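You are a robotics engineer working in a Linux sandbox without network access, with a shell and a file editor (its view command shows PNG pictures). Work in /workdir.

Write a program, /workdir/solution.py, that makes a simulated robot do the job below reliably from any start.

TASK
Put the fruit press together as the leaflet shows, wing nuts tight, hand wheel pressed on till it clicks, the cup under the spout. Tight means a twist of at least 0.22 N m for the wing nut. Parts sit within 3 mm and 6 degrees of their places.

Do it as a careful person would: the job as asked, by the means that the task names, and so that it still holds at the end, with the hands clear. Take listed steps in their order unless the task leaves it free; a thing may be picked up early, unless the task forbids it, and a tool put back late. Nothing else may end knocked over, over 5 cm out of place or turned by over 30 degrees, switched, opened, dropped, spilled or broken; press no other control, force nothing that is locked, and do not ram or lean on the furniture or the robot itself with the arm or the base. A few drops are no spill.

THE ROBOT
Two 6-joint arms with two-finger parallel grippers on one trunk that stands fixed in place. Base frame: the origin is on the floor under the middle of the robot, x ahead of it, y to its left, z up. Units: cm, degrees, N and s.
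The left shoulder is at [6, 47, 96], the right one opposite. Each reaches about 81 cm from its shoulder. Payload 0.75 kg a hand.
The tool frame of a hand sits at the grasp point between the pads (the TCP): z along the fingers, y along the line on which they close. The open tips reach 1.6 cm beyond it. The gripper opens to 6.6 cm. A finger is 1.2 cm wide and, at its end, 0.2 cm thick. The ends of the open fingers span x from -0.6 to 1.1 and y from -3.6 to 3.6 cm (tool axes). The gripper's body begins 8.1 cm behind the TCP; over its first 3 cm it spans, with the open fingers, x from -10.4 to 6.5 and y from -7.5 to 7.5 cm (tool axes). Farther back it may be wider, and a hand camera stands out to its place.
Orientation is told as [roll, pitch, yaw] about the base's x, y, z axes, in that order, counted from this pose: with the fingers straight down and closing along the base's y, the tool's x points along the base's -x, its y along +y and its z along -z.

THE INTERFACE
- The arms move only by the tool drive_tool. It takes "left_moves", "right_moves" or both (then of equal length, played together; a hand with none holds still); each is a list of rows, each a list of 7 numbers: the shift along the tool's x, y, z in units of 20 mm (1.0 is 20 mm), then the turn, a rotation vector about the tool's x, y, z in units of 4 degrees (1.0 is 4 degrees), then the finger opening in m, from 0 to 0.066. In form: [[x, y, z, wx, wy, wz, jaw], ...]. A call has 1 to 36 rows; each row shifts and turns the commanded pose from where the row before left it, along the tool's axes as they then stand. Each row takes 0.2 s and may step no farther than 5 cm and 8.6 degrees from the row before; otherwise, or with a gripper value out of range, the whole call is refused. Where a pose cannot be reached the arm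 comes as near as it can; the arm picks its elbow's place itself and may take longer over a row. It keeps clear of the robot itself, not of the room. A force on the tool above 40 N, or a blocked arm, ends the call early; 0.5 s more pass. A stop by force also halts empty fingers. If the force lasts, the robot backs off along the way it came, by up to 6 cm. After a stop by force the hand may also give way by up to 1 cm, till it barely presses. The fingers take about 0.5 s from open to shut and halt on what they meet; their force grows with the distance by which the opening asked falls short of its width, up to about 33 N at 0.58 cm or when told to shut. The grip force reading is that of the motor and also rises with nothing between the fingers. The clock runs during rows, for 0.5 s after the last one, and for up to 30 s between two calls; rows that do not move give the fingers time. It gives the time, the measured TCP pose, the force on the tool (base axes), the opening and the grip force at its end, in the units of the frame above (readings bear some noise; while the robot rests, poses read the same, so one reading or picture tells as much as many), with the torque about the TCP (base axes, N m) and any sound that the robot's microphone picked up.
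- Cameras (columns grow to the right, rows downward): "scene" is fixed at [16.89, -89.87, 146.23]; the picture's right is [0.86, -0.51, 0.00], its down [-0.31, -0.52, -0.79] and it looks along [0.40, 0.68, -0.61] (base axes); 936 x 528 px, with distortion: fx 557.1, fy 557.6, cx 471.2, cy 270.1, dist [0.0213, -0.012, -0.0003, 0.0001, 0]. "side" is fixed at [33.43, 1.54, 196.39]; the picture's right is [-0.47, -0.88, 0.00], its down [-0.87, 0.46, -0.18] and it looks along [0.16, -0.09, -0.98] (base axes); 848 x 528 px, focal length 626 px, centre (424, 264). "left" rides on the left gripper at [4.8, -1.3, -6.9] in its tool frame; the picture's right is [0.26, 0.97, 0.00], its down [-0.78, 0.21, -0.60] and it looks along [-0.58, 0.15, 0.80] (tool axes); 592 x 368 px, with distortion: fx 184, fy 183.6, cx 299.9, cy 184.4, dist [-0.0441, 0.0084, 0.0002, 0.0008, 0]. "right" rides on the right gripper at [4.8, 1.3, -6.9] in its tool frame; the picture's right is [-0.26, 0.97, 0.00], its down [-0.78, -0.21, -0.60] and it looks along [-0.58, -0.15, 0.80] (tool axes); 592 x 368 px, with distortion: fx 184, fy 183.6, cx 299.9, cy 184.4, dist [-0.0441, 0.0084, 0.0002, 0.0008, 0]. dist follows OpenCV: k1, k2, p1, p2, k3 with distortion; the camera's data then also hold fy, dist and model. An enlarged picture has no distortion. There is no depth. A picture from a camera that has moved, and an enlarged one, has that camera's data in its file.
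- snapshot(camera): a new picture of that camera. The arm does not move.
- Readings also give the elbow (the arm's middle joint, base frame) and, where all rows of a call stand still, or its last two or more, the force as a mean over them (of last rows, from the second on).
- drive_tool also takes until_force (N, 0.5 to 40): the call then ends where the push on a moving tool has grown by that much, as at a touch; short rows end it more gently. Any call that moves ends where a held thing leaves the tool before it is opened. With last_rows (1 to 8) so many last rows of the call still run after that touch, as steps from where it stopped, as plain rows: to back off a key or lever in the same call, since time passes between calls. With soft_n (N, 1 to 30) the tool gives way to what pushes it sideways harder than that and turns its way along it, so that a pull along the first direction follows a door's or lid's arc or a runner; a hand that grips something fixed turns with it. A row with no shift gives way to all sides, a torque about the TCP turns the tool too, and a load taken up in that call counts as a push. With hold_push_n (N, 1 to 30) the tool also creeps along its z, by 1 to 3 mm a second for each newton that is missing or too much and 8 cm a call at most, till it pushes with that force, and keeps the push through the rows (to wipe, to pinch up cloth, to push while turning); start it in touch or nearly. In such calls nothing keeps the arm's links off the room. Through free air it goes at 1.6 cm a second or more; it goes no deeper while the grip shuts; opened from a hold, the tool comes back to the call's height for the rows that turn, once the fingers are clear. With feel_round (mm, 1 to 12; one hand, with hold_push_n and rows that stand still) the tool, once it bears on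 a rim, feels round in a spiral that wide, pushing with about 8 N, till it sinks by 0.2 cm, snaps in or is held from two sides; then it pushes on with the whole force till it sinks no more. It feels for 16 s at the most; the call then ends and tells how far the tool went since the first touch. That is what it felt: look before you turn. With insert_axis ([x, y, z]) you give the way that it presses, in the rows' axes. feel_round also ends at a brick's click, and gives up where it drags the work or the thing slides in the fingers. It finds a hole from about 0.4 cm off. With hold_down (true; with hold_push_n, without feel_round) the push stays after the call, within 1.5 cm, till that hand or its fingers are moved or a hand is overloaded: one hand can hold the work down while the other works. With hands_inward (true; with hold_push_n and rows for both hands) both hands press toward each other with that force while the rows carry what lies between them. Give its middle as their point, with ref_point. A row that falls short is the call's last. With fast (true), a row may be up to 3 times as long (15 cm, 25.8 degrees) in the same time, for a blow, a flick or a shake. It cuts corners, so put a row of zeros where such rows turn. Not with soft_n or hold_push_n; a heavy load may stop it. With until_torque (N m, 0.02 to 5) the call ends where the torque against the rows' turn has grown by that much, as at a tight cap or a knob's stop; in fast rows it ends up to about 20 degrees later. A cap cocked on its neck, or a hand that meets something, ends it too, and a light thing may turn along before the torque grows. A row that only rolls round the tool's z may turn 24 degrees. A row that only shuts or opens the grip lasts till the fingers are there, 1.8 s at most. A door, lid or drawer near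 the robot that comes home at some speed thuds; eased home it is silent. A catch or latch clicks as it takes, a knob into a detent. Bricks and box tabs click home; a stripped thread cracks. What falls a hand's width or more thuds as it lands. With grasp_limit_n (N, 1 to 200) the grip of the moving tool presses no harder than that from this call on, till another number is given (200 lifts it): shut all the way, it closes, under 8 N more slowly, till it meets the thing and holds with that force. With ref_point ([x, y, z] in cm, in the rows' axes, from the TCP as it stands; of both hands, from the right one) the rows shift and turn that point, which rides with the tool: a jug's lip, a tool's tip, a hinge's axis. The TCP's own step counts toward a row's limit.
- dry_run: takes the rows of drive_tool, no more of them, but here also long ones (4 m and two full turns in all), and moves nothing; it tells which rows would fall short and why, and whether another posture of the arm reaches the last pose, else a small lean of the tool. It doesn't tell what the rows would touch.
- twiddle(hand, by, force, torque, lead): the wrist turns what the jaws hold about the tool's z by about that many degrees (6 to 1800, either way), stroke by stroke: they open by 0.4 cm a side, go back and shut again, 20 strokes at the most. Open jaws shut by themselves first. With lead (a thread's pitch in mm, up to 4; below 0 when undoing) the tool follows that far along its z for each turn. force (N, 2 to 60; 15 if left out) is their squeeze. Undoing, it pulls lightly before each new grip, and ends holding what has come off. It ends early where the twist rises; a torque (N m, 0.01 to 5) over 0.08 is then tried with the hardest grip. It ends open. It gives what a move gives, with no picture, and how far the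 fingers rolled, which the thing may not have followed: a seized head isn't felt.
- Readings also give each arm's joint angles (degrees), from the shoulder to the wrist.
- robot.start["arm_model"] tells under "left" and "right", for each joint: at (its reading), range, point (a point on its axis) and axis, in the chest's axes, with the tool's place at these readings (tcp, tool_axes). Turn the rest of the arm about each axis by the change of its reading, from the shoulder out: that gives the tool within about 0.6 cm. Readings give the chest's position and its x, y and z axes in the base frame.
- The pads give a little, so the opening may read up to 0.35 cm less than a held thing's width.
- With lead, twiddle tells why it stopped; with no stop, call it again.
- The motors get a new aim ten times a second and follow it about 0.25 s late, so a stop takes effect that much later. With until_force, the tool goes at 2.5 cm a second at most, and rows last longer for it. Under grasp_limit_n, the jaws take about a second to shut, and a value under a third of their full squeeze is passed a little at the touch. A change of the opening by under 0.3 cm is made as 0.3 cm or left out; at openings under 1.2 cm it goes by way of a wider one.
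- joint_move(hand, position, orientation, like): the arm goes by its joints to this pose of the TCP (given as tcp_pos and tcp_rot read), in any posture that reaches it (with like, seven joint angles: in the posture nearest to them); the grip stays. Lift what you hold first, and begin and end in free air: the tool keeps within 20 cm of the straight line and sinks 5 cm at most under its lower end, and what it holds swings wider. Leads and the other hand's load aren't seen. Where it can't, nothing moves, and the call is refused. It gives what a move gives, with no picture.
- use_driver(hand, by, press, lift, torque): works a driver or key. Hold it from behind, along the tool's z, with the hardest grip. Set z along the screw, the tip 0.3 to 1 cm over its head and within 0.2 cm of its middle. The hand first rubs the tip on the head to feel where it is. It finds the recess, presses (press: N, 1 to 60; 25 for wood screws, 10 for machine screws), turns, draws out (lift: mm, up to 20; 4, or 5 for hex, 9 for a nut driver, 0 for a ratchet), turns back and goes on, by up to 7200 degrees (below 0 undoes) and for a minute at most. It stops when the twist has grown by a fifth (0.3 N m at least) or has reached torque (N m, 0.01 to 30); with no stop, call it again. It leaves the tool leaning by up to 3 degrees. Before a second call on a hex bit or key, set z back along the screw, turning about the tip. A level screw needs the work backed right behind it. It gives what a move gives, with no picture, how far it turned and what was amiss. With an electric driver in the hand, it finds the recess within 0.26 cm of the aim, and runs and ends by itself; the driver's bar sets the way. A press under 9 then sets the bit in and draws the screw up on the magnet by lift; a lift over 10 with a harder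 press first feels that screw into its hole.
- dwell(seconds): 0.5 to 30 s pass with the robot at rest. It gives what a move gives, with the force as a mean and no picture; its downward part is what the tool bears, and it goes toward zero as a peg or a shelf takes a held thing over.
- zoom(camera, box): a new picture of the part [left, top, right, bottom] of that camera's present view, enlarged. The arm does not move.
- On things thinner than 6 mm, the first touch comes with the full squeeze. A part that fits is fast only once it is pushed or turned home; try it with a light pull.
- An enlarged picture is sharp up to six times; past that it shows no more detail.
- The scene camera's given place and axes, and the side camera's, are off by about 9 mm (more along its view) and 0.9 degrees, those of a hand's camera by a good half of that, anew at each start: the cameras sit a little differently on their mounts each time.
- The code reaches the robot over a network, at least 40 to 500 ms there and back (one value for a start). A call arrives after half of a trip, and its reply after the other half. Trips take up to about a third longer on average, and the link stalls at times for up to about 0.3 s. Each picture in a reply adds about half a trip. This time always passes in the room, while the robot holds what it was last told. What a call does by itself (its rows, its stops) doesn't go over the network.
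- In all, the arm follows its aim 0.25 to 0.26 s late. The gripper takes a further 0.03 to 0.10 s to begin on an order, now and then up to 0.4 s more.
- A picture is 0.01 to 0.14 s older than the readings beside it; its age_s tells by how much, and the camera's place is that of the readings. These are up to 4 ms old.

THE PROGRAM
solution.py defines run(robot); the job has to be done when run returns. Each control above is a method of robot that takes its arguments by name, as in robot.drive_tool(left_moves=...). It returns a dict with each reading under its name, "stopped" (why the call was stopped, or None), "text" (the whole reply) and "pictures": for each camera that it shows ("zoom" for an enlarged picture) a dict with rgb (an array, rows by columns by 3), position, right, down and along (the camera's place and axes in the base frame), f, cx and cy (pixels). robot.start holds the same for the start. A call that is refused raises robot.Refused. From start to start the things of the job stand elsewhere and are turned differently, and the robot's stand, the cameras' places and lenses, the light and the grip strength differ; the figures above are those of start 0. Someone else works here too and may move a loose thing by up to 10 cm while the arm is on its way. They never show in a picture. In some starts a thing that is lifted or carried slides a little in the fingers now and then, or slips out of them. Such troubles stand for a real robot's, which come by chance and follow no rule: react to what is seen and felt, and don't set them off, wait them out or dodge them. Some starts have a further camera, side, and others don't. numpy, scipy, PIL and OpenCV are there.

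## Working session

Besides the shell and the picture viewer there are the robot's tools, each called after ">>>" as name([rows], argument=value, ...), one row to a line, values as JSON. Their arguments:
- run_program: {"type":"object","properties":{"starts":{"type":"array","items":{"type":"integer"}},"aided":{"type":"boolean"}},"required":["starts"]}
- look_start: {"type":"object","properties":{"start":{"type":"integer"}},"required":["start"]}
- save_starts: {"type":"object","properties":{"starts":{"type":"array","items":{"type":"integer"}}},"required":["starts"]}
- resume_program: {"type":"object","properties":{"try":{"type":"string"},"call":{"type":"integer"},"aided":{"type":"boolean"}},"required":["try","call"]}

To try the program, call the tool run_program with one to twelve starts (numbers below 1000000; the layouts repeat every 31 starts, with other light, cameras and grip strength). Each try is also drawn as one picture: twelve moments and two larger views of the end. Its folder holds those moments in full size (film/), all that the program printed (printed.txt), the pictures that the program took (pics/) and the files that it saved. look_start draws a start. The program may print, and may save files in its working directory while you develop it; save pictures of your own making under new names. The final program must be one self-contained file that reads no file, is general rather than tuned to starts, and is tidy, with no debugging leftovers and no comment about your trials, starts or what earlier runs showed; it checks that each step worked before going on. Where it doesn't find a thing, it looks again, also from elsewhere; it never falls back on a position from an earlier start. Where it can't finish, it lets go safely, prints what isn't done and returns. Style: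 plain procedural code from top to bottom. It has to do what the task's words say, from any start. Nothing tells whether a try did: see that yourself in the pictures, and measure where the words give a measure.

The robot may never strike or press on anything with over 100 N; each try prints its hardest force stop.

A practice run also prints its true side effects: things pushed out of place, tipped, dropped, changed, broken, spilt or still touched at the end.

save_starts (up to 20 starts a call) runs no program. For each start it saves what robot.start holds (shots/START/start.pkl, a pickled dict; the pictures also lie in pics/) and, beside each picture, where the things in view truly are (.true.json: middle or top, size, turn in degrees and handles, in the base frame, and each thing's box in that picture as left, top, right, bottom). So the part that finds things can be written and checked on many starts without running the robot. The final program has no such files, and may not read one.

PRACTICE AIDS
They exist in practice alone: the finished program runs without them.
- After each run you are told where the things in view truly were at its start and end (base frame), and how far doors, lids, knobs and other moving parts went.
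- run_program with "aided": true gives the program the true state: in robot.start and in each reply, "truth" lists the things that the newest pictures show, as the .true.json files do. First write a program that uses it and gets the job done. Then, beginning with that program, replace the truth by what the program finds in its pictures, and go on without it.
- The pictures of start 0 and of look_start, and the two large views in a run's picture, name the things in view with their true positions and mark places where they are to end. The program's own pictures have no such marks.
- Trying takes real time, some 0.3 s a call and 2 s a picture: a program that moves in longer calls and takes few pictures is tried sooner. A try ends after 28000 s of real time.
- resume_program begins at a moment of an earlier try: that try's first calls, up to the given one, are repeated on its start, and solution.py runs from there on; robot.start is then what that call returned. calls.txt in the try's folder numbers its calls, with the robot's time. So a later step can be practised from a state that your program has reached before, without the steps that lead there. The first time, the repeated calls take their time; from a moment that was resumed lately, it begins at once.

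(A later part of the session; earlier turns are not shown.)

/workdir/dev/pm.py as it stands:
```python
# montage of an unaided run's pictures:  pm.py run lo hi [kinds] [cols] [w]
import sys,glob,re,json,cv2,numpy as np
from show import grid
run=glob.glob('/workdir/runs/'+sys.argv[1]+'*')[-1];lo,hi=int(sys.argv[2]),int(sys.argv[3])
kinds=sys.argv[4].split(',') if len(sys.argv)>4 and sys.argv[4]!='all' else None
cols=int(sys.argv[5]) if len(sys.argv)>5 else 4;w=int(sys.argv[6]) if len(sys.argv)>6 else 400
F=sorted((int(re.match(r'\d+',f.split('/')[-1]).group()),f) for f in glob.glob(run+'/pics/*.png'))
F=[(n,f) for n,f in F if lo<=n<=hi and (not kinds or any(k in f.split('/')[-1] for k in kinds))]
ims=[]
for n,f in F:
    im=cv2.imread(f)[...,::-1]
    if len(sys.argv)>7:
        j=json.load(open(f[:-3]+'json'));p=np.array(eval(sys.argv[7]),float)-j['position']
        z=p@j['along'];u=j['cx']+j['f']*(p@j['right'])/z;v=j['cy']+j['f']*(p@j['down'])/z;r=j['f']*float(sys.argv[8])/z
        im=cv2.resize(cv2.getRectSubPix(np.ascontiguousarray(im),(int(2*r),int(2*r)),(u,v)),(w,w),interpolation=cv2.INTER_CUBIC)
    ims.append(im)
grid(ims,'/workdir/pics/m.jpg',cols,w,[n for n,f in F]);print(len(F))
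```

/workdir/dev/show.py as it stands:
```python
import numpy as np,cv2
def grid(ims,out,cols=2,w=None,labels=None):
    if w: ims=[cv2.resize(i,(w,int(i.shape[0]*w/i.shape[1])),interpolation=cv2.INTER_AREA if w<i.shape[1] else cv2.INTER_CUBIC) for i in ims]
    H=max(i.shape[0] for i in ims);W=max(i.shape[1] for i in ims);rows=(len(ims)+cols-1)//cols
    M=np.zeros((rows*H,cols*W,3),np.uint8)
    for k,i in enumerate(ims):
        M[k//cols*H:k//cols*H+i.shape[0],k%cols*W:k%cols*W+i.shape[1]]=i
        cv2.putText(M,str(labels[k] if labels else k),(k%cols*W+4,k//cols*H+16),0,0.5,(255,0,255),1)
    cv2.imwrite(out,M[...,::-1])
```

```bash
cd /workdir/dev; python pm.py 074_start1049 104 400 all 9 215; cat src/j_look.py
```

```text
95


# ---------------------------------------------------------------- looking

OUTLOOKS = np.array([[10.0, -19, 102, 0, 107, -48], [17, -1, 87, 0, 107, -58], [56, 10, 58, 0, 91, 21], [50, -12, 89, 0, 79, 11]])
WEDGED = [(0, 0, 0), (0.6, -9, 0), (1.0, -12.5, 0), (1.15, -16, 0), (1.3, -20, 0), (0.6, 9, 0), (1.0, 13, 0), (1.0, 0, 8.5), (1.0, 0, -8.5)]
IN_GROOVE = [(0, 0, 0), (0.1, 9, 0), (0.1, -9, 0)]
SLIPS = [pose(turns(1, turn), [x, 0, z]) for turn in range(-30, 31, 10) for x, z in ((0, 0), (0.8, 0), (-0.8, 0), (0, 0.8), (0, -0.8))]
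SHIFTING = np.array([0.5, 0.5, 0.1, 1, 1, 6])
FLAT_ON_TABLE, PROPPED = [0.45, 0.45, 0.02, 0.1, 0.1, 8], [0.45, 0.45, 0.3, 4, 4, 8]
LOOSE_PARTS = [YOKE, WHEEL, HOOP, STRAINER, CUP, SLEEVE, SLEEVE, NUT, NUT]


def take_view(camera, points=None):
    """A new picture, enlarged round the points if there are any."""
    if points is None:
        picture = world.robot.snapshot(camera=camera.name)['pictures'][camera.name]
    else:
        size = camera.lens.size
        uv = np.clip(project(camera.lens, apply(inverse(place(camera)), points)), 0, size)
        extent = size * np.clip(np.max(np.ptp(uv, axis=0) / size), 1 / 6, 1)
        corner = np.clip((uv.min(0) + uv.max(0) - extent) / 2, 0, size - extent)
        picture = world.robot.zoom(camera=camera.name, box=np.r_[corner, corner + extent].round().tolist())['pictures']['zoom']
    world.P[camera.slot, camera.slot] += np.diag(np.repeat([0.004, 0.015] if camera.hand else [0.01, 0.003], 3) ** 2)
    return make_view(camera, picture)


def fit(thing, view, least=0.45):
    """Measure the thing and believe the result if its edges agree; None if the view does not show it."""
    found = measure(thing, view)
    if found and found.count > 30:
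        if found.quality > least and found.surprise < 7:
            believe(found)
            return True
        return False


def ball(centre, radius):
    return centre + radius * np.vstack([np.eye(3), -np.eye(3)])


def outline(kind, T, margin=1.15):
    return apply(T, kind.middle + (kind.skin[::7] - kind.middle) * margin)


def shows(camera, thing, stance=None):
    """How many of the thing's marks the camera sees, counted up to a hundred."""
    return len(visible_marks(thing, camera, camera.lens, stance or present_stance(), 100)[0])


def agreement(thing, T, views, sigma=STANDING):
    """How well the thing's edges agree with the views if it lies at about T."""
    before = thing.T, world.x.copy(), world.P.copy()
    reseat(thing, T, sigma)
    fits = [found for found in (measure(thing, view) for view in views) if found and found.count > 30]
    thing.T, world.x, world.P = before
    return np.average([found.quality for found in fits], weights=[found.scale for found in fits]) if fits else 0


def nut_poses(T):
    """A lying nut rolls onto one wing or the other, and a standing one spins."""
    if abs(wrap(lean(T), 180)) < 20:
        return [T @ at(yaw=a) for a in range(0, 180, 20)], [0.1, 0.1, 0.15, 1, 1, 8]
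    ground = at(*T[:2, 3], TABLE, heading(T[:3, 2]) + 90) @ at(y=-0.9)
    return [nearest_alike(NUT, ground @ rest, T) for rest in NUT.rests[:4]], [0.25, 0.25, 0.02, 0.1, 0.1, 6]


def stave_poses(T):
    """A stave in a pocket or a rack stands upright on the floor, or leans wedged between the walls."""
    sockets = [(place(world.base) @ pocket(k), WEDGED) for k in range(10)]
    for rack in [place(thing) for thing in world.things if thing.kind is RACK]:
        sockets.append((rack @ at(np.clip(apply(inverse(rack) @ T, STAVE.middle)[0], -12, 12), 0, RACK_FLOOR), IN_GROOVE))
    poses = [nearest_alike(STAVE, socket @ pose(rot([x, y, 0]), Z * rise), T) for socket, ways in sockets
             if norm(apply(socket, STAVE.middle) - apply(T, STAVE.middle)) < 2.2 for rise, x, y in ways]
    return poses, [0.1, 0.1, 0.12, 1.5, 1.5, 2]


def nearest_alike(kind, T, other):
    return max(T @ np.array(kind.alike), key=lambda same: np.sum((same * other)[:3, :3]))


def reconsider(thing, views):
    """Of the poses that a part may have taken unseen, go on with the one that fits best."""
    T = place(thing)
    poses, sigma = nut_poses(T) if thing.kind is NUT else stave_poses(T)
    scores = [agreement(thing, other, views, sigma) for other in poses]
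    scores[:1] = [score + 0.04 * (thing.kind is STAVE) for score in scores[:1]]
    if poses and norm(gap(T, poses[np.argmax(scores)]) * [0, 0, 8, 1, 1, 1]) > (10 if thing.kind is NUT else 5):
        reseat(thing, poses[np.argmax(scores)], sigma)


def regain(thing, views):
    """A held part may have pivoted between the pads and slid along them. Go on with the pose that the views together bear out best."""
    T, start, outcomes = own_pose(thing), (thing.T, world.x, world.P), []
    for slip in [None] + SLIPS:
        thing.T, world.x, world.P = [value.copy() for value in start]
        score, verdicts = 0.1 * len(views) ** 0.5, []
        if slip is not None:
            reseat(thing, at(PAD_X_OFFSET, 0, 0.8) @ slip @ at(-PAD_X_OFFSET, 0, -0.8) @ T, np.zeros(6), thing.hand)
            doubt(thing, [0.35, 0.08, 0.35, 1.2, 5, 1.2])
            score = -0.03 * norm(gap(np.eye(4), slip) * [1, 1, 1, 0.1, 0.1, 0.1])
        for view in views:
            found = measure(thing, view)
            if found and found.count > 30:
                score += min(found.count / 120, 1) * (found.quality - 0.25)
                verdicts.append(found.quality > 0.48)
                if verdicts[-1]:
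                    believe(found)
        outcomes.append((score, verdicts, thing.T, world.x, world.P))
    _, verdicts, thing.T, world.x, world.P = max(outcomes, key=lambda outcome: outcome[0])
    return verdicts


def views_of(thing, landmarks, points, cameras):
    """Pictures from those of the cameras that show the thing, with the landmarks in them measured."""
    views = [take_view(camera, points) for camera in cameras if shows(camera, thing) > 35]
    for view in views:
        for landmark in landmarks:
            fit(landmark, view)
    return views


def look(thing, landmarks, points, cameras, play=SHIFTING):
    """Measure the thing and the landmarks round the points, allowing a loose thing that play if it does not fit at once.
    Tells whether it is there, or None if no camera sees its place."""
    views = views_of(thing, landmarks, points, cameras)
    if thing.kind in (NUT, STAVE) and not thing.hand:
        reconsider(thing, views)
    before = world.x, world.P.copy()
    verdicts = [fit(thing, view) for view in views]
    if thing.hand and False in verdicts:
        world.x, world.P = before
        views += views_of(thing, landmarks, points, [camera for camera in world.cameras if camera not in cameras])
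        verdicts = regain(thing, sorted(views, key=lambda view: -view.lens.f[0] / norm(place(view.camera)[:3, 3] - place(thing)[:3, 3])))
    elif verdicts.count(False) > verdicts.count(True):
        doubt(thing, play)
        verdicts = [fit(thing, view, 0.52) for view in views]
    return verdicts.count(True) >= verdicts.count(False) if any(verdict is not None for verdict in verdicts) else None


def fixed_cameras():
    return [camera for camera in world.cameras if not camera.hand]


def sees(camera, points, stance=None, but=None):
    """The share of the points that lie in the camera's open view."""
    return np.mean(in_sight(camera, points, stance or present_stance(), but))


def watch(arm, points, but=None, across=np.zeros(3)):
    """Take the hand to where its camera has the points in open view, if possible looking across that direction."""
    centre, size = points.mean(0), norm(points - points.mean(0)).max()
    azimuth, dip, roll, far = [g.ravel() for g in np.meshgrid(range(0, 360, 20), (10, 25, 40, 55, 70, 85), range(0, 360, 45), (15, 23, 34))]
    sight = turns(2, azimuth) @ turns(1, 90 + dip)
    R = sight @ turns(2, roll) @ turns(1, 18)
    Q = joints_for(arm, pose(R, centre - sight[:, :, 2] * (far + size)[:, None] - R @ arm.camera.T[:3, 3]))
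    costs = strain(arm, Q) + norm(Q - arm.q) / 150 + far / 12 + 4 * (sight[:, :, 2] @ across) ** 2 + (not across.any()) * (85 - dip) / 40
    mate = other_arm(arm)
    others, mates, best = hindrances(arm), scenery(arm_shapes(mate, true_joints(mate), mate.opening)), (np.inf, None)
    for k in np.argsort(costs)[:300]:
        if costs[k] < best[0] and all(clearance(moving_shapes(arm, Q[k]), near, room + 1) > room for near, room in ((mates, 6.5), (others, 3.5))):
            seen = sees(arm.camera, points, {**present_stance(), arm.name: (Q[k] - world.x[arm.error], arm.opening)}, but)
            if seen > 0.4 and costs[k] + 8 * (1 - seen) < best[0]:
                best = costs[k] + 8 * (1 - seen), Q[k]
    if best[1] is not None:
        travel(arm, best[1])
        rest(arm)
    return best[1] is not None


def free_arms(point):
    return sorted([arm for arm in world.arms if not arm.held], key=lambda arm: norm(point - arm.shoulder))


def best_guess(thing, views, rough, ways, others):
    """How the thing lies near the rough pose, on the table or propped on the others: its pose, score and standard deviations."""
    kind = thing.kind
    area = apply(rough, kind.middle)[:2] + [[-3, -3], [3, 3]]
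    guesses = [(*search(kind, views, area, [way])[0], FLAT_ON_TABLE) for way in ways]
    if len(ways) == 1:
        return guesses[0]
    for way in ways if clearance([(kind, rough)], others, 1.5) < 1.5 else []:
        T, score = search(kind, views, area, [way], True)[0]
        guesses += [(T, score - 0.2, PROPPED)] if abs(clearance([(kind, T)], others, 0.5, -0.5)) < 0.5 else []
    return max(guesses, key=lambda guess: guess[1] + 3 * agreement(thing, guess[0], views, guess[2]) - 0.3 * overturned(kind, guess[0]))


def middle_of(thing):
    return apply(place(thing), thing.kind.middle)


def mistaken(thing):
    """Whether another part of its kind has been taken for the thing: the two then seem to stand in one place."""
    kind = thing.kind
    offsets = [apply(inverse(place(other)), middle_of(thing)) - kind.middle for other in world.things if other.kind is kind and other is not thing]
    return any((np.abs(offset) < kind.high - kind.middle + 0.2).all() for offset in offsets)


def confirm(thing, rough, ways):
    """Take a close look at what may be the thing. If it is, it joins the world's things."""
    kind, others = thing.kind, scenery(shapes_of(world.things))
    frame = ball(apply(rough, kind.middle), kind.radius + 2.5)
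    shares = [sees(camera, apply(rough, kind.spots)) for camera in world.cameras]
    close = [take_view(camera, frame) for camera, share in zip(world.cameras, shares) if share > min(0.7, max(shares) - 0.1) > 0.25]
    if not close:
        return False
    T, score, sigma = best_guess(thing, close, rough, ways, others)
    before, wary = (world.x, world.P.copy()), len(ways) > 1 and not kind.righting
    reseat(thing, T, sigma)
    world.things.append(thing)
    verdicts = [fit(thing, view, (0.6 if view.camera.hand else 0.5) if wary else 0.42) for view in close]
    apart = clearance(shapes_of([thing]), others, 0, -0.33) > -0.33 and not mistaken(thing)
    if score > 0.55 and verdicts.count(True) >= max(verdicts.count(False), 1) and apart:
        return True
    world.things.pop()
    world.x, world.P = before
    return False


def find(thing, views, area=WORK_AREA, ways=(0,)):
    """Search the views for the thing, which lies in one of these ways. A hand's camera comes to look where the fixed ones leave doubt."""
    for T, score in search(thing.kind, views, area, ways):
        if score < 0.35:
            break
        spots = apply(T, thing.kind.spots)
        if not any(sees(arm.camera, spots) > 0.7 for arm in world.arms):
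            if len(ways) == 1 and any(sees(camera, spots) > 0.7 for camera in fixed_cameras()) and confirm(thing, T, ways):
                return True
            any(watch(arm, spots) for arm in free_arms(T[:3, 3]))
        if confirm(thing, T, ways):
            return True
    return False


def overview(move, turn=0):
    """Pictures of the whole table from the fixed cameras and from several postures of each free arm, turned that far at the shoulder."""
    views = [take_view(camera) for camera in fixed_cameras()]
    for arm in free_arms(np.zeros(3)):
        for q in (OUTLOOKS + [turn, 0, 0, 0, 0, 0]) * arm.mirror:
            move(arm, q)
            views.append(take_view(arm.camera))
            fit(arm.fingers, views[-1])
        move(arm, PARK)
    return views


def peer_round(thing, views, ways):
    """Look for the thing on those patches of the table that the views show least."""
    grid = np.array([(x, y, TABLE + 1) for x in np.arange(30, 82, 2.0) for y in np.arange(-58, 59, 2.0)])
    space = np.min([distance(m, apply(inverse(T), grid + Z * z)) for m, T in shapes_of(world.things) for z in (0, 4.4)], 0)
    grid = grid[(space > 0.8) & (np.min([norm(grid - arm.shoulder) for arm in world.arms], 0) < 80)]
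    need = np.exp(-sum(in_sight(view.camera, grid, view.stance) * 1.0 for view in views))
    close = norm(grid[:, None] - grid) < 5.5
    for _ in range(8):
        k = np.argmax(close @ need)
        patch, need = grid[close[k]], need * ~close[k]
        for arm in free_arms(grid[k]):
            if watch(arm, patch):
                if find(thing, [take_view(arm.camera, apply(at(*grid[k]), ring(9, 0)))], grid[k, :2] + [[-8, -8], [8, 8]], ways):
                    return True
                break
    return False


def locate(thing):
    """Find a lost thing: near where it was, then from other sides, then anywhere."""
    centre, ways = thing.T[:3, 3], range(len(thing.kind.rests))
    ground = at(*centre[:2], TABLE + 1)
    area, frame = centre[:2] + [[-14, -14], [14, 14]], apply(ground, ring(13 + thing.kind.radius / 2, 0))
    patch, views = apply(ground, ring(4, 0) + ring(10, 0)), []
    for arm in [None] + free_arms(centre) if centre.any() else []:
        if arm is None or watch(arm, patch):
            views += [take_view(camera, frame) for camera in world.cameras if sees(camera, patch) > 0.2]
            if find(thing, views, area, ways):
                return True
    for arm in free_arms(centre):
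        park(arm)
    views = overview(travel, world.random.uniform(-15, 0))
    return find(thing, views, WORK_AREA, ways) or peer_round(thing, views, ways)


def add_thing(kind, T, sigma):
    world.things.append(new_thing(kind, T, sigma))
    return world.things[-1]


def find_base(views):
    """Tells whether at least two of the views agree on where the press stands."""
    guesses = sorted([search(BASE, [view])[0] + (view,) for view in views], key=lambda guess: -guess[1])
    before = world.x, world.P.copy()
    world.base = add_thing(BASE, guesses[0][0], [6, 6, 0.02, 0.1, 0.1, 8])
    if sum(bool(fit(world.base, view, 0.4)) for _, _, view in guesses) >= 2:
        return True
    world.things.pop()
    world.x, world.P = before
    return False


def survey():
    """Look over the table from all sides and find the press and its parts."""
    for arm in world.arms:
        swing_to(arm, (arm.q + PARK) / 2)
        swing_to(arm, PARK)
    for turn in (0, -8, -16):
        views = overview(swing_to, turn)
        if find_base(views):
            break
    else:
        raise Setback('the press was not found')
    behind_press = place(world.base)[:2, 3] + [[12, -25], [32, 25]]
    add_thing(LEAFLET, search(LEAFLET, views, behind_press)[0][0], STANDING)
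    for kind in [FULL_RACK] * 2 + LOOSE_PARTS:
        thing = new_thing(kind, np.eye(4), STANDING)
        if find(thing, views):
            for view in views if kind is not NUT else []:
                fit(thing, view, 0.5)
            if kind is FULL_RACK:
                thing.kind = RACK
                for slot in RACK_SLOTS:
                    add_thing(STAVE, place(thing) @ slot, [0.3, 0.3, 0.03, 1, 1, 2])
        else:
            world.lost.append(thing)
    for thing in list(world.lost):
        if peer_round(thing, views, (0,)):
            world.lost.remove(thing)
        else:
            reseat(thing, np.eye(4), STANDING)
```

View /workdir/pics/m.jpg

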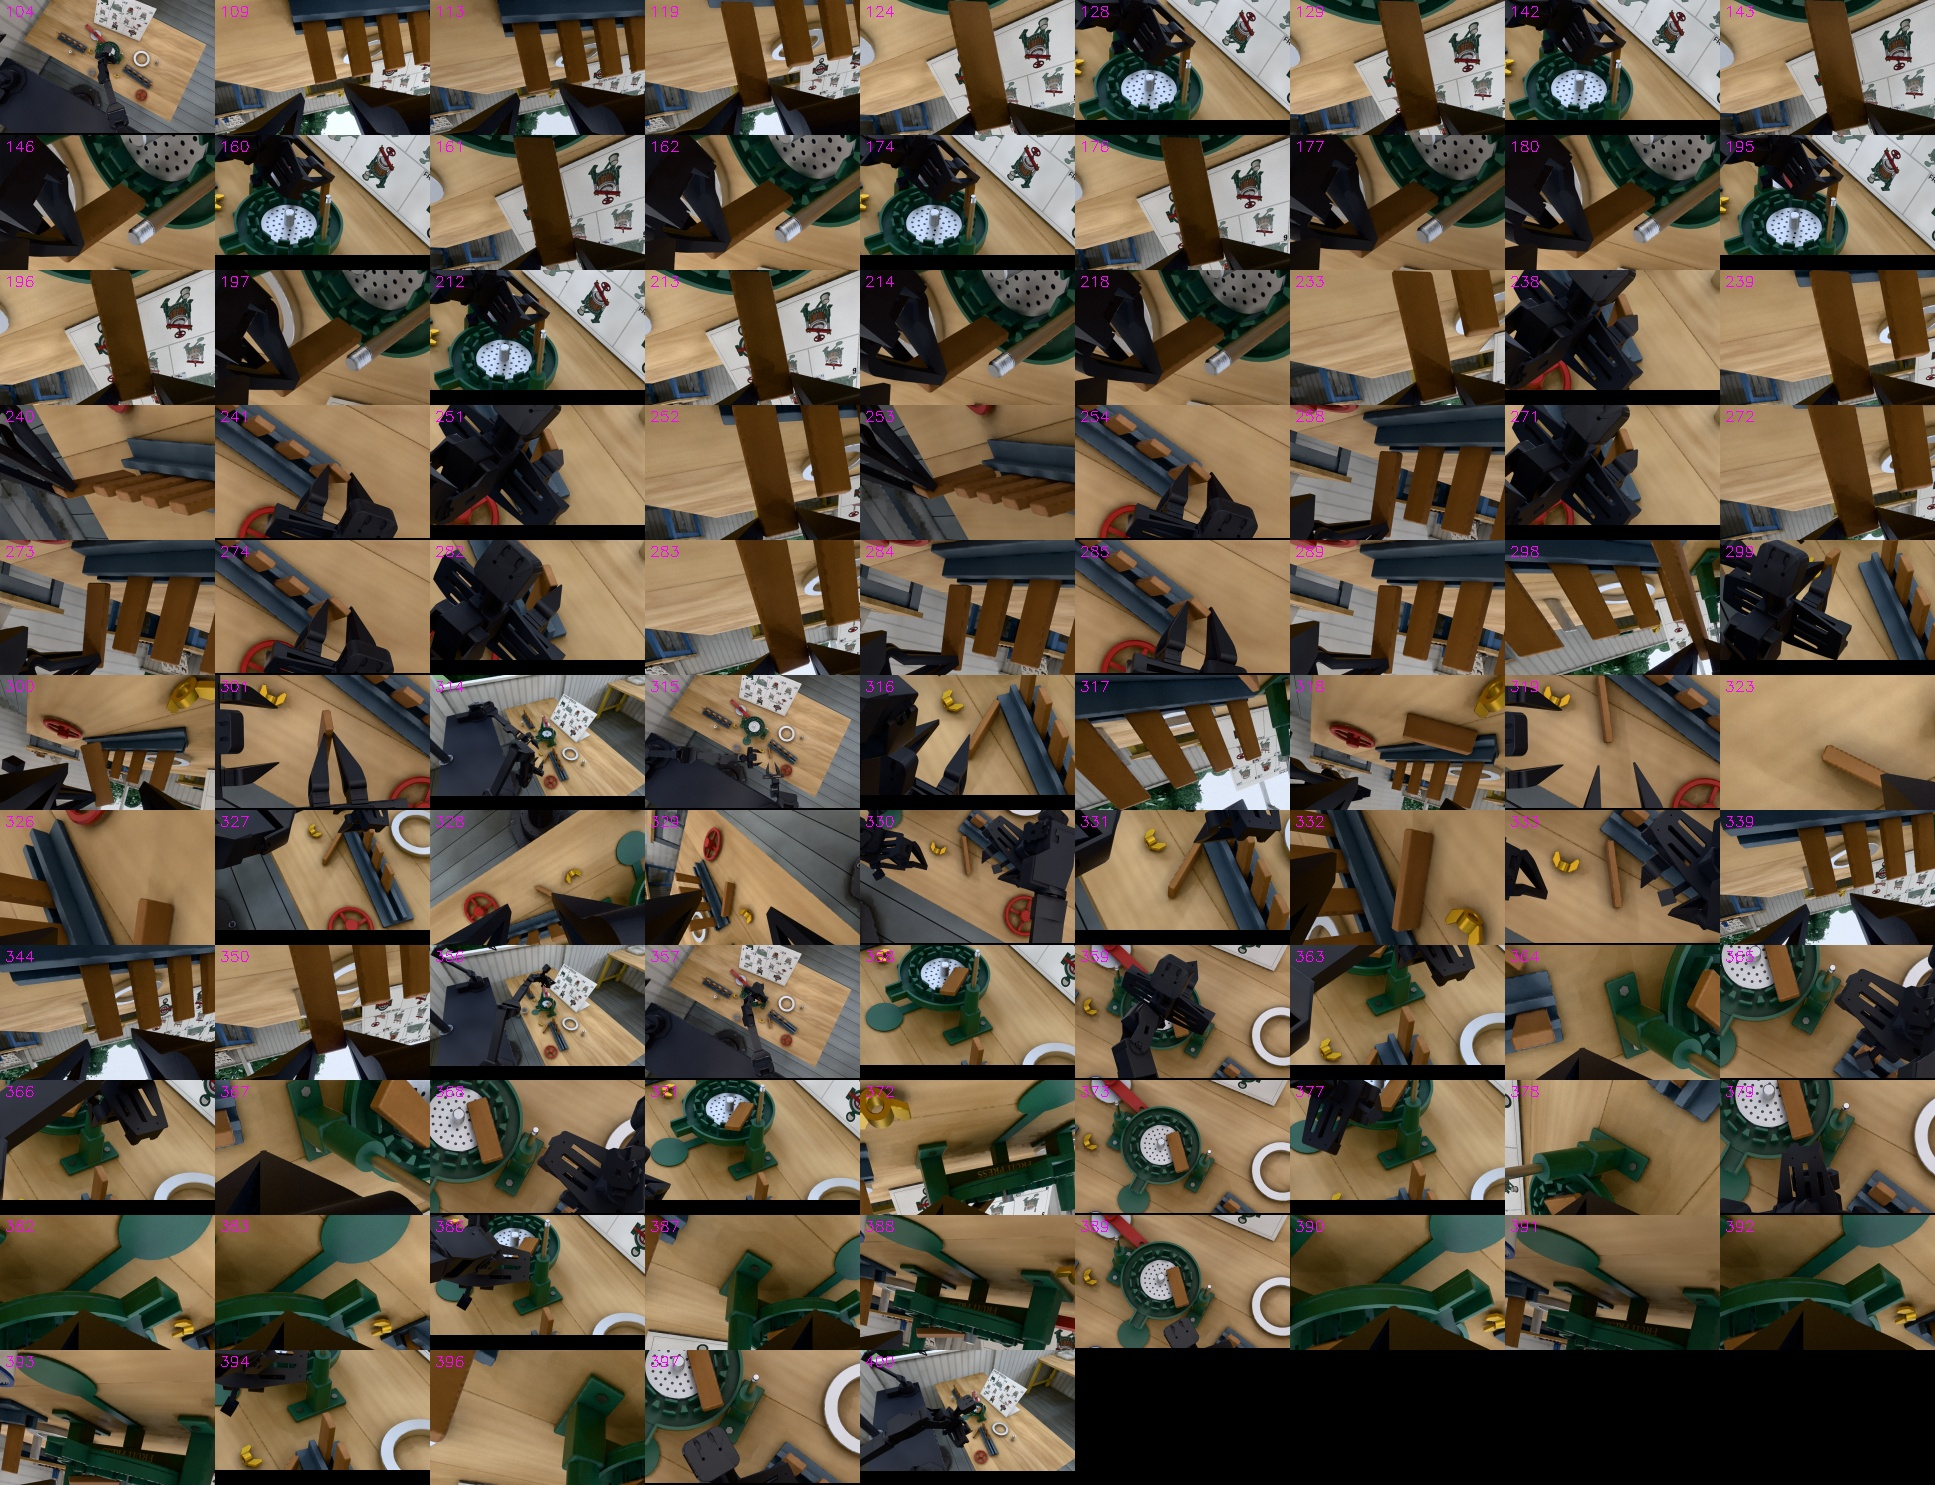

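```bash
cd /workdir/dev; cat src/g_search.py; sed -n 80,140p full.py
```

```text
# ---------------------------------------------------------------- finding things on the table

COLOURS = {'green': ([-1.1, -0.9, -0.15], [0.6, 0.3, 0.2]), 'slate': ([-1.0, -0.5, -0.5], [0.4, 0.15, 0.15]),
           'red': ([-0.3, 1.0, -0.25], [0.5, 0.4, 0.2]), 'brass': ([-0.4, 0.0, 0.7], [0.6, 0.2, 0.3]),
           'oak': ([-0.6, 0.3, 0.36], [0.4, 0.15, 0.25]), 'pale': ([0.35, -0.27, -0.32], [0.4, 0.1, 0.1]),
           'enamel': ([-0.2, -0.25, -0.3], [0.6, 0.1, 0.12])}
WORK_AREA = np.array([[22.0, -70.0], [92.0, 72.0]])
REFINING = [(40, 1.0, 1), (24, 0.7, 0.4), (16, 0.5, 0.15), (10, 0.3, 0.08), (6, 0.15, 0.04), (6, 0.1, 0.02)]
CELL = 6


def open_sight(view, height):
    """Where, on a coarse grid of the picture, the camera sees down to that height, and the points it sees there."""
    C, lens = place(view.camera, view.stance), view.lens
    uv = np.stack(np.meshgrid(*[np.arange(0, n, CELL, dtype=float) for n in lens.size]), -1)
    xy = (uv - lens.centre) / lens.f
    for _ in range(3):
        xy += (uv - project(lens, np.dstack([xy, np.ones(xy.shape[:2])]))) / lens.f
    rays = np.dstack([xy, np.ones(xy.shape[:2])]) @ C[:3, :3].T
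    points = C[:3, 3] + rays * (height - C[2, 3]) / np.minimum(rays[..., 2:], -1e-3)
    sight = np.all((points[..., :2] > WORK_AREA[0] - 10) & (points[..., :2] < WORK_AREA[1] + 10), -1)
    sight[sight] = ~hidden_by(screens(view.camera, view.stance), C[:3, 3], points[sight])
    return sight, points


def likeness(view, colour, level):
    """How near each pixel comes to the colour, which is told against that of the table."""
    if 'table' not in view.maps:
        sight, points = open_sight(view, TABLE)
        sight &= (np.abs(points[..., 0] - 58) < 20) & (np.abs(points[..., 1]) < 55)
        view.maps['table'] = np.median(view.image[::CELL, ::CELL][sight], 0) if sight.sum() > 150 else table_colour(view.camera)
        view.camera.tables.append(view.maps['table'])
    if (colour, level) not in view.maps:
        mean, spread = np.array(COLOURS[colour], np.float32)
        view.maps[colour, level] = cv2.pyrDown(likeness(view, colour, level - 1)) if level else np.exp(
            -0.5 * np.sum(((view.image - np.float32(view.maps['table']) - mean) / spread) ** 2, -1))
    return view.maps[colour, level]


def evidence(kind, tries, views, sights, blur, marks):
    """How well the kind's colour and edges show at each of the poses tried, over all views that see it."""
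    total, weight = np.zeros(len(tries)), np.full(len(tries), 0.6)
    for view, sight in zip(views, sights):
        T = inverse(place(view.camera, view.stance)) @ tries
        k = np.nonzero(sample(cv2.dilate(sight, np.ones((9, 9))), project(view.lens, T[None, :, :3, 3]) / CELL)[0])[0]
        if not len(k):
            continue
        R, t = np.swapaxes(T[k, :3, :3], 1, 2), T[k, None, :3, 3]
        level = int(np.clip(np.log2(blur * view.lens.f[0] / max(np.median(t[..., 2]), 5)), 0, 4))
        uv, halo = project(view.lens, kind.spots @ R + t), project(view.lens, kind.halo @ R + t)
        seen, like = sample(sight, uv / CELL), likeness(view, kind.colour, level)
        score = np.mean(seen * (sample(like, uv / 2 ** level) - sample(like, halo / 2 ** level).mean(1, keepdims=True)), 1)
        if marks:
            points = seen_from(kind.marks[:marks], -np.einsum('kij,kj->ki', R, t[:, 0])) @ R + t
            uv = project(view.lens, points)
            along = unit(project(view.lens, points + 0.05 * kind.marks[:marks, 3:6] @ R) - uv)
            score += 2 * seen.mean(1) * grain_match(view, level, uv, along).mean(1)
        total[k] += score
        weight[k] += seen.mean(1)
    for thing in world.things:
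        if thing.kind is kind:
            total[distance(kind, apply(inverse(place(thing)), tries[:, :3, :3] @ kind.middle + tries[:, :3, 3])) < 0.9] = 0
    return total / weight


def laid(kind, states):
    """Poses on the table, propped up or in a rack, for rows of x, y, yaw, pitch, roll, rise and the number of the way to lie."""
    _, _, yaw, pitch, roll, rise, way = states.T
    places = pose(turns(0, roll) @ turns(1, pitch) @ turns(2, yaw), np.c_[states[:, :2], np.full(len(states), TABLE)])
    poses = places @ np.array(kind.rests)[way.astype(int)]
    if rise.any():
        poses[:, 2, 3] = TABLE + np.abs(rise) - (poses[:, 2, :3] @ kind.skin.T).min(1)
    for rack in shapes_of(world.things) if kind is STAVE else []:
        x, y, _ = apply(inverse(rack[1]), places[:, :3, 3]).T
        racked = (np.abs(x) < 12) & (np.abs(y) < 3.4) & (way == 0) & (rack[0] is RACK)
        poses[racked] = rack[1] @ pose(turns(0, -3 * y[racked]), np.outer(x[racked], X) + Z * RACK_FLOOR)
    return poses


def search(kind, views, area=WORK_AREA, ways=(0,), propped=False):
    """The likeliest poses of the kind within the area, best first, each with its score."""
    height = TABLE + max(apply(kind.rests[0], kind.spots)[:, 2].mean() - 1, 0.1)
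    sights = [open_sight(view, height)[0].astype(np.float32) for view in views]
    n, askew = int(np.clip(np.prod(area[1] - area[0]) * 2, 4000, 20000)), np.array([12, 12, 0.4]) * propped
    states = np.c_[world.random.uniform(*area, (n, 2)), world.random.uniform(-kind.swing, kind.swing, n),
                   world.random.normal(size=(n, 3)) * askew, world.random.choice(ways, n)]
    scores = evidence(kind, laid(kind, states), views, sights, 0.7, 0)
    for keep, blur, turn in np.repeat(REFINING, 1 + propped, 0):
        states = np.repeat(states[peaks(states, scores, keep)], 50 + 50 * propped, 0)
        change = world.random.normal(size=(len(states), 6)) * [blur, blur, turn * kind.swing * min(4 / kind.radius, 1) ** 0.5, *askew * blur]
        change *= world.random.uniform(0, 1.3, (len(states), 1))
        change[::50] = 0
        states[:, :6] += change
        scores = evidence(kind, laid(kind, states), views, sights, blur, 100 if kind.radius < 10 else 250)
    best = peaks(states, scores, 3, 3.5)
    return list(zip(laid(kind, states[best]), scores[best]))


def peaks(states, scores, count, apart=1.5):
    scores, best = scores.copy(), []
    while len(best) < count and scores.max() > -np.inf:
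        best.append(scores.argmax())
        scores[(norm(states[:, :2] - states[best[-1], :2]) < apart) & (states[:, -1] == states[best[-1], -1])] = -np.inf
    return best
        finally:
            DEV.inside=False
            if DEV.swings: log('  swings',' '.join(DEV.swings));DEV.swings.clear()
        DEV.done.append(r)
        if name=='survey': inventory();log('lost',[t.kind.name for t in world.lost])
        checkpoint(f'{DEV.step} {name}',DEV.done)
        return r
    G[name]=w
class Stop(Exception): pass
DEV.step=0;DEV.done=[];DEV.inside=False;DEV.stop=999
for n in ('survey','pocket_order','install','tighten'): once(n)
cfg={};exec(open('/workdir/dev/cfg.py').read(),globals(),cfg)
PROXY=[]
def main(robot):
    PROXY.append(robot)
    if robot.start['t']>1:
        DEV.reply=robot.start
        G['set_up']=lambda r:None
        DEV.done=restore(cfg['CK'],robot)
    DEV.stop=cfg.get('STOP',999);DEV.fits=cfg.get('FITS',False)
    G['STEPS']=[(n,G[f.__name__] if f.__name__!='w' else f,*d) for n,f,*d in G['STEPS'] if not any(x in n for x in cfg.get('SKIP',()))]
    with suppress(Stop):
        if 'hook' in cfg: cfg['hook']()
        harness.run(robot)
def run(robot): guarded(main,robot)
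wrap_('gone_in',after=lambda r,m:m.thing.kind is STAVE and log('  GONE' if r else '  NOT GONE MOVE',miss_of(m),f'entry {entry_of(m):.2f} lean {lean(place(m.thing)):.1f}',err_of(m.thing)))
_cm=G['choose_move']
def cm_(kind,*a):
    try: return _cm(kind,*a)
    except Setback:
        with open(f'stuck_{DEV.n}.pkl','wb') as f: P_(f).dump((vars(world),DEV.n,kind.name))
        raise
G['choose_move']=cm_
```

```bash
cd /workdir/dev; grep -c . ../runs/074_start1054/calls.txt; grep -v -E "s (drive_tool|zoom|snapshot|joint_move)$" ../runs/074_start1054/calls.txt | head -20; python pm.py 074_start1054 0 2500 side 10 190 "(68,10,80)" 27; grep -n "def screens" -A16 src/*.py; grep -n "def lose" -A12 src/*.py;  grep -n "def reseat" -A16 src/*.py; grep -n "def doubt" -A10 src/*.py; grep -n "rests" src/*.py | cut -c1-150
```

```text
1843
33
src/f_vision.py:42:def screens(camera, stance, but=None):
src/f_vision.py-43-    """All that may stand in the camera's line of sight."""
src/f_vision.py-44-    shapes = shapes_of([thing for thing in world.things if thing is not but], stance)
src/f_vision.py-45-    for arm in world.arms:
src/f_vision.py-46-        own = arm_shapes(arm, true_joints(arm, stance), stance[arm.name][1])
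src/f_vision.py-47-        shapes += own[but is arm.fingers:1 if camera.hand is arm else None]
src/f_vision.py-48-    return shapes
src/f_vision.py-49-
src/f_vision.py-50-
src/f_vision.py-51-def in_sight(camera, points, stance, but=None, lens=None):
src/f_vision.py-52-    C = place(camera, stance)
src/f_vision.py-53-    return in_picture(lens or camera.lens, apply(inverse(C), points)) & ~hidden_by(screens(camera, stance, but), C[:3, 3], points)
src/f_vision.py-54-
src/f_vision.py-55-
src/f_vision.py-56-def rounded(points, along, eye):
src/f_vision.py-57-    """A stave's edges are rounded: where one forms the outline, that lies a little farther out."""
src/f_vision.py-58-    across = unit(np.cross(along, eye - points))
src/e_state.py:48:def lose(thing):
src/e_state.py-49-    """The thing is no longer where it was thought to be; it has to be looked for round there."""
src/e_state.py-50-    reseat(thing, place(thing), STANDING)
src/e_state.py-51-    thing.seated = False
src/e_state.py-52-    world.things.remove(thing)
src/e_state.py-53-    world.lost.append(thing)
src/e_state.py-54-    for arm in world.arms:
src/e_state.py-55-        arm.held = None if arm.held is thing else arm.held
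src/e_state.py-56-
src/e_state.py-57-
src/e_state.py-58-def true_joints(arm, stance=None):
src/e_state.py-59-    return (stance[arm.name][0] if stance else arm.q) + world.x[arm.error] + world.x[arm.slack]
src/e_state.py-60-
src/e_state.py:26:def reseat(thing, T, sigma, hand=None):
src/e_state.py-27-    """Start the thing's estimate afresh; T and sigma are in the room's axes, or in the tool's of a hand."""
src/e_state.py-28-    thing.T, thing.hand = T, hand
src/e_state.py-29-    world.x[thing.slot] = world.P[thing.slot] = world.P[:, thing.slot] = 0
src/e_state.py-30-    world.P[thing.slot, thing.slot] = np.diag(np.square(sigma))
src/e_state.py-31-
src/e_state.py-32-
src/e_state.py-33-def tie(thing, carrier, T, sigma):
src/e_state.py-34-    """Start the thing's estimate afresh at the pose T on the carrier, off by sigma in the carrier's axes."""
src/e_state.py-35-    reseat(thing, place(carrier) @ T, np.zeros(6))
src/e_state.py-36-    J, own = sway(carrier, thing.T[:3, 3]), np.kron(np.eye(2), place(carrier)[:3, :3]) * sigma
src/e_state.py-37-    shared = J @ world.P
src/e_state.py-38-    world.P[thing.slot], world.P[:, thing.slot] = shared, shared.T
src/e_state.py-39-    world.P[thing.slot, thing.slot] = shared @ J.T + own @ own.T
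src/e_state.py-40-
src/e_state.py-41-
src/e_state.py-42-def doubt(thing, sigma):
src/e_state.py:42:def doubt(thing, sigma):
src/e_state.py-43-    """Widen the thing's estimate by nudges about its origin or, if it is held, about the TCP."""
src/e_state.py-44-    spread = about(np.eye(6), own_pose(thing)[:3, 3] * bool(thing.hand)) * sigma
src/e_state.py-45-    world.P[thing.slot, thing.slot] += spread @ spread.T
src/e_state.py-46-
src/e_state.py-47-
src/e_state.py-48-def lose(thing):
src/e_state.py-49-    """The thing is no longer where it was thought to be; it has to be looked for round there."""
src/e_state.py-50-    reseat(thing, place(thing), STANDING)
src/e_state.py-51-    thing.seated = False
src/e_state.py-52-    world.things.remove(thing)
src/d_parts.py:36:def part(name, solids, colour, spots, rests=(np.eye(4),), falls=(), swing=180, weight=0.3):
src/d_parts.py:37:    """spots show the part's colour and the halo beside them does not; rests are its ways to lie, and the turns in falls lead to mor
src/d_parts.py:39:    m.rests = [*rests, *[dropped(m, rot(turn)) for turn in falls]]
src/g_search.py:72:    poses = places @ np.array(kind.rests)[way.astype(int)]
src/g_search.py:84:    height = TABLE + max(apply(kind.rests[0], kind.spots)[:, 2].mean() - 1, 0.1)
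src/h_plan.py:39:                grips([0, -1.8, 1.0], 2.0, range(0, 49, 8), 90, 1.0, 3, 2, floor=0.3, frame=inverse(SLEEVE.rests[1])))
src/h_plan.py:48:               grips([0, -3.4, 0.5], 2.8, range(0, 49, 8), 90, 1.3, 3, floor=0.25, frame=inverse(STAVE.rests[1])))
src/h_plan.py:50:WHEEL.righting = [g for a in range(0, 90, 15) for g in grips([0, 0, 2.5], 2.6, TILTS[4:8], a, 1.1, spare=2, frame=inverse(WHEEL.rests
src/h_plan.py:51:CUP.righting = [g for rest in CUP.rests[:2] for g in grips([0, 0, 2.2], 5.2, TILTS[2:9], depth=0.9, frame=inverse(rest))]
src/h_plan.py:238:    places = np.vstack([pose(turns(2, np.full(len(grid), yaw)), grid) for yaw in yaws]) @ kind.rests[0]
src/j_look.py:65:    return [nearest_alike(NUT, ground @ rest, T) for rest in NUT.rests[:4]], [0.25, 0.25, 0.02, 0.1, 0.1, 6]
src/j_look.py:267:    centre, ways = thing.T[:3, 3], range(len(thing.kind.rests))
```

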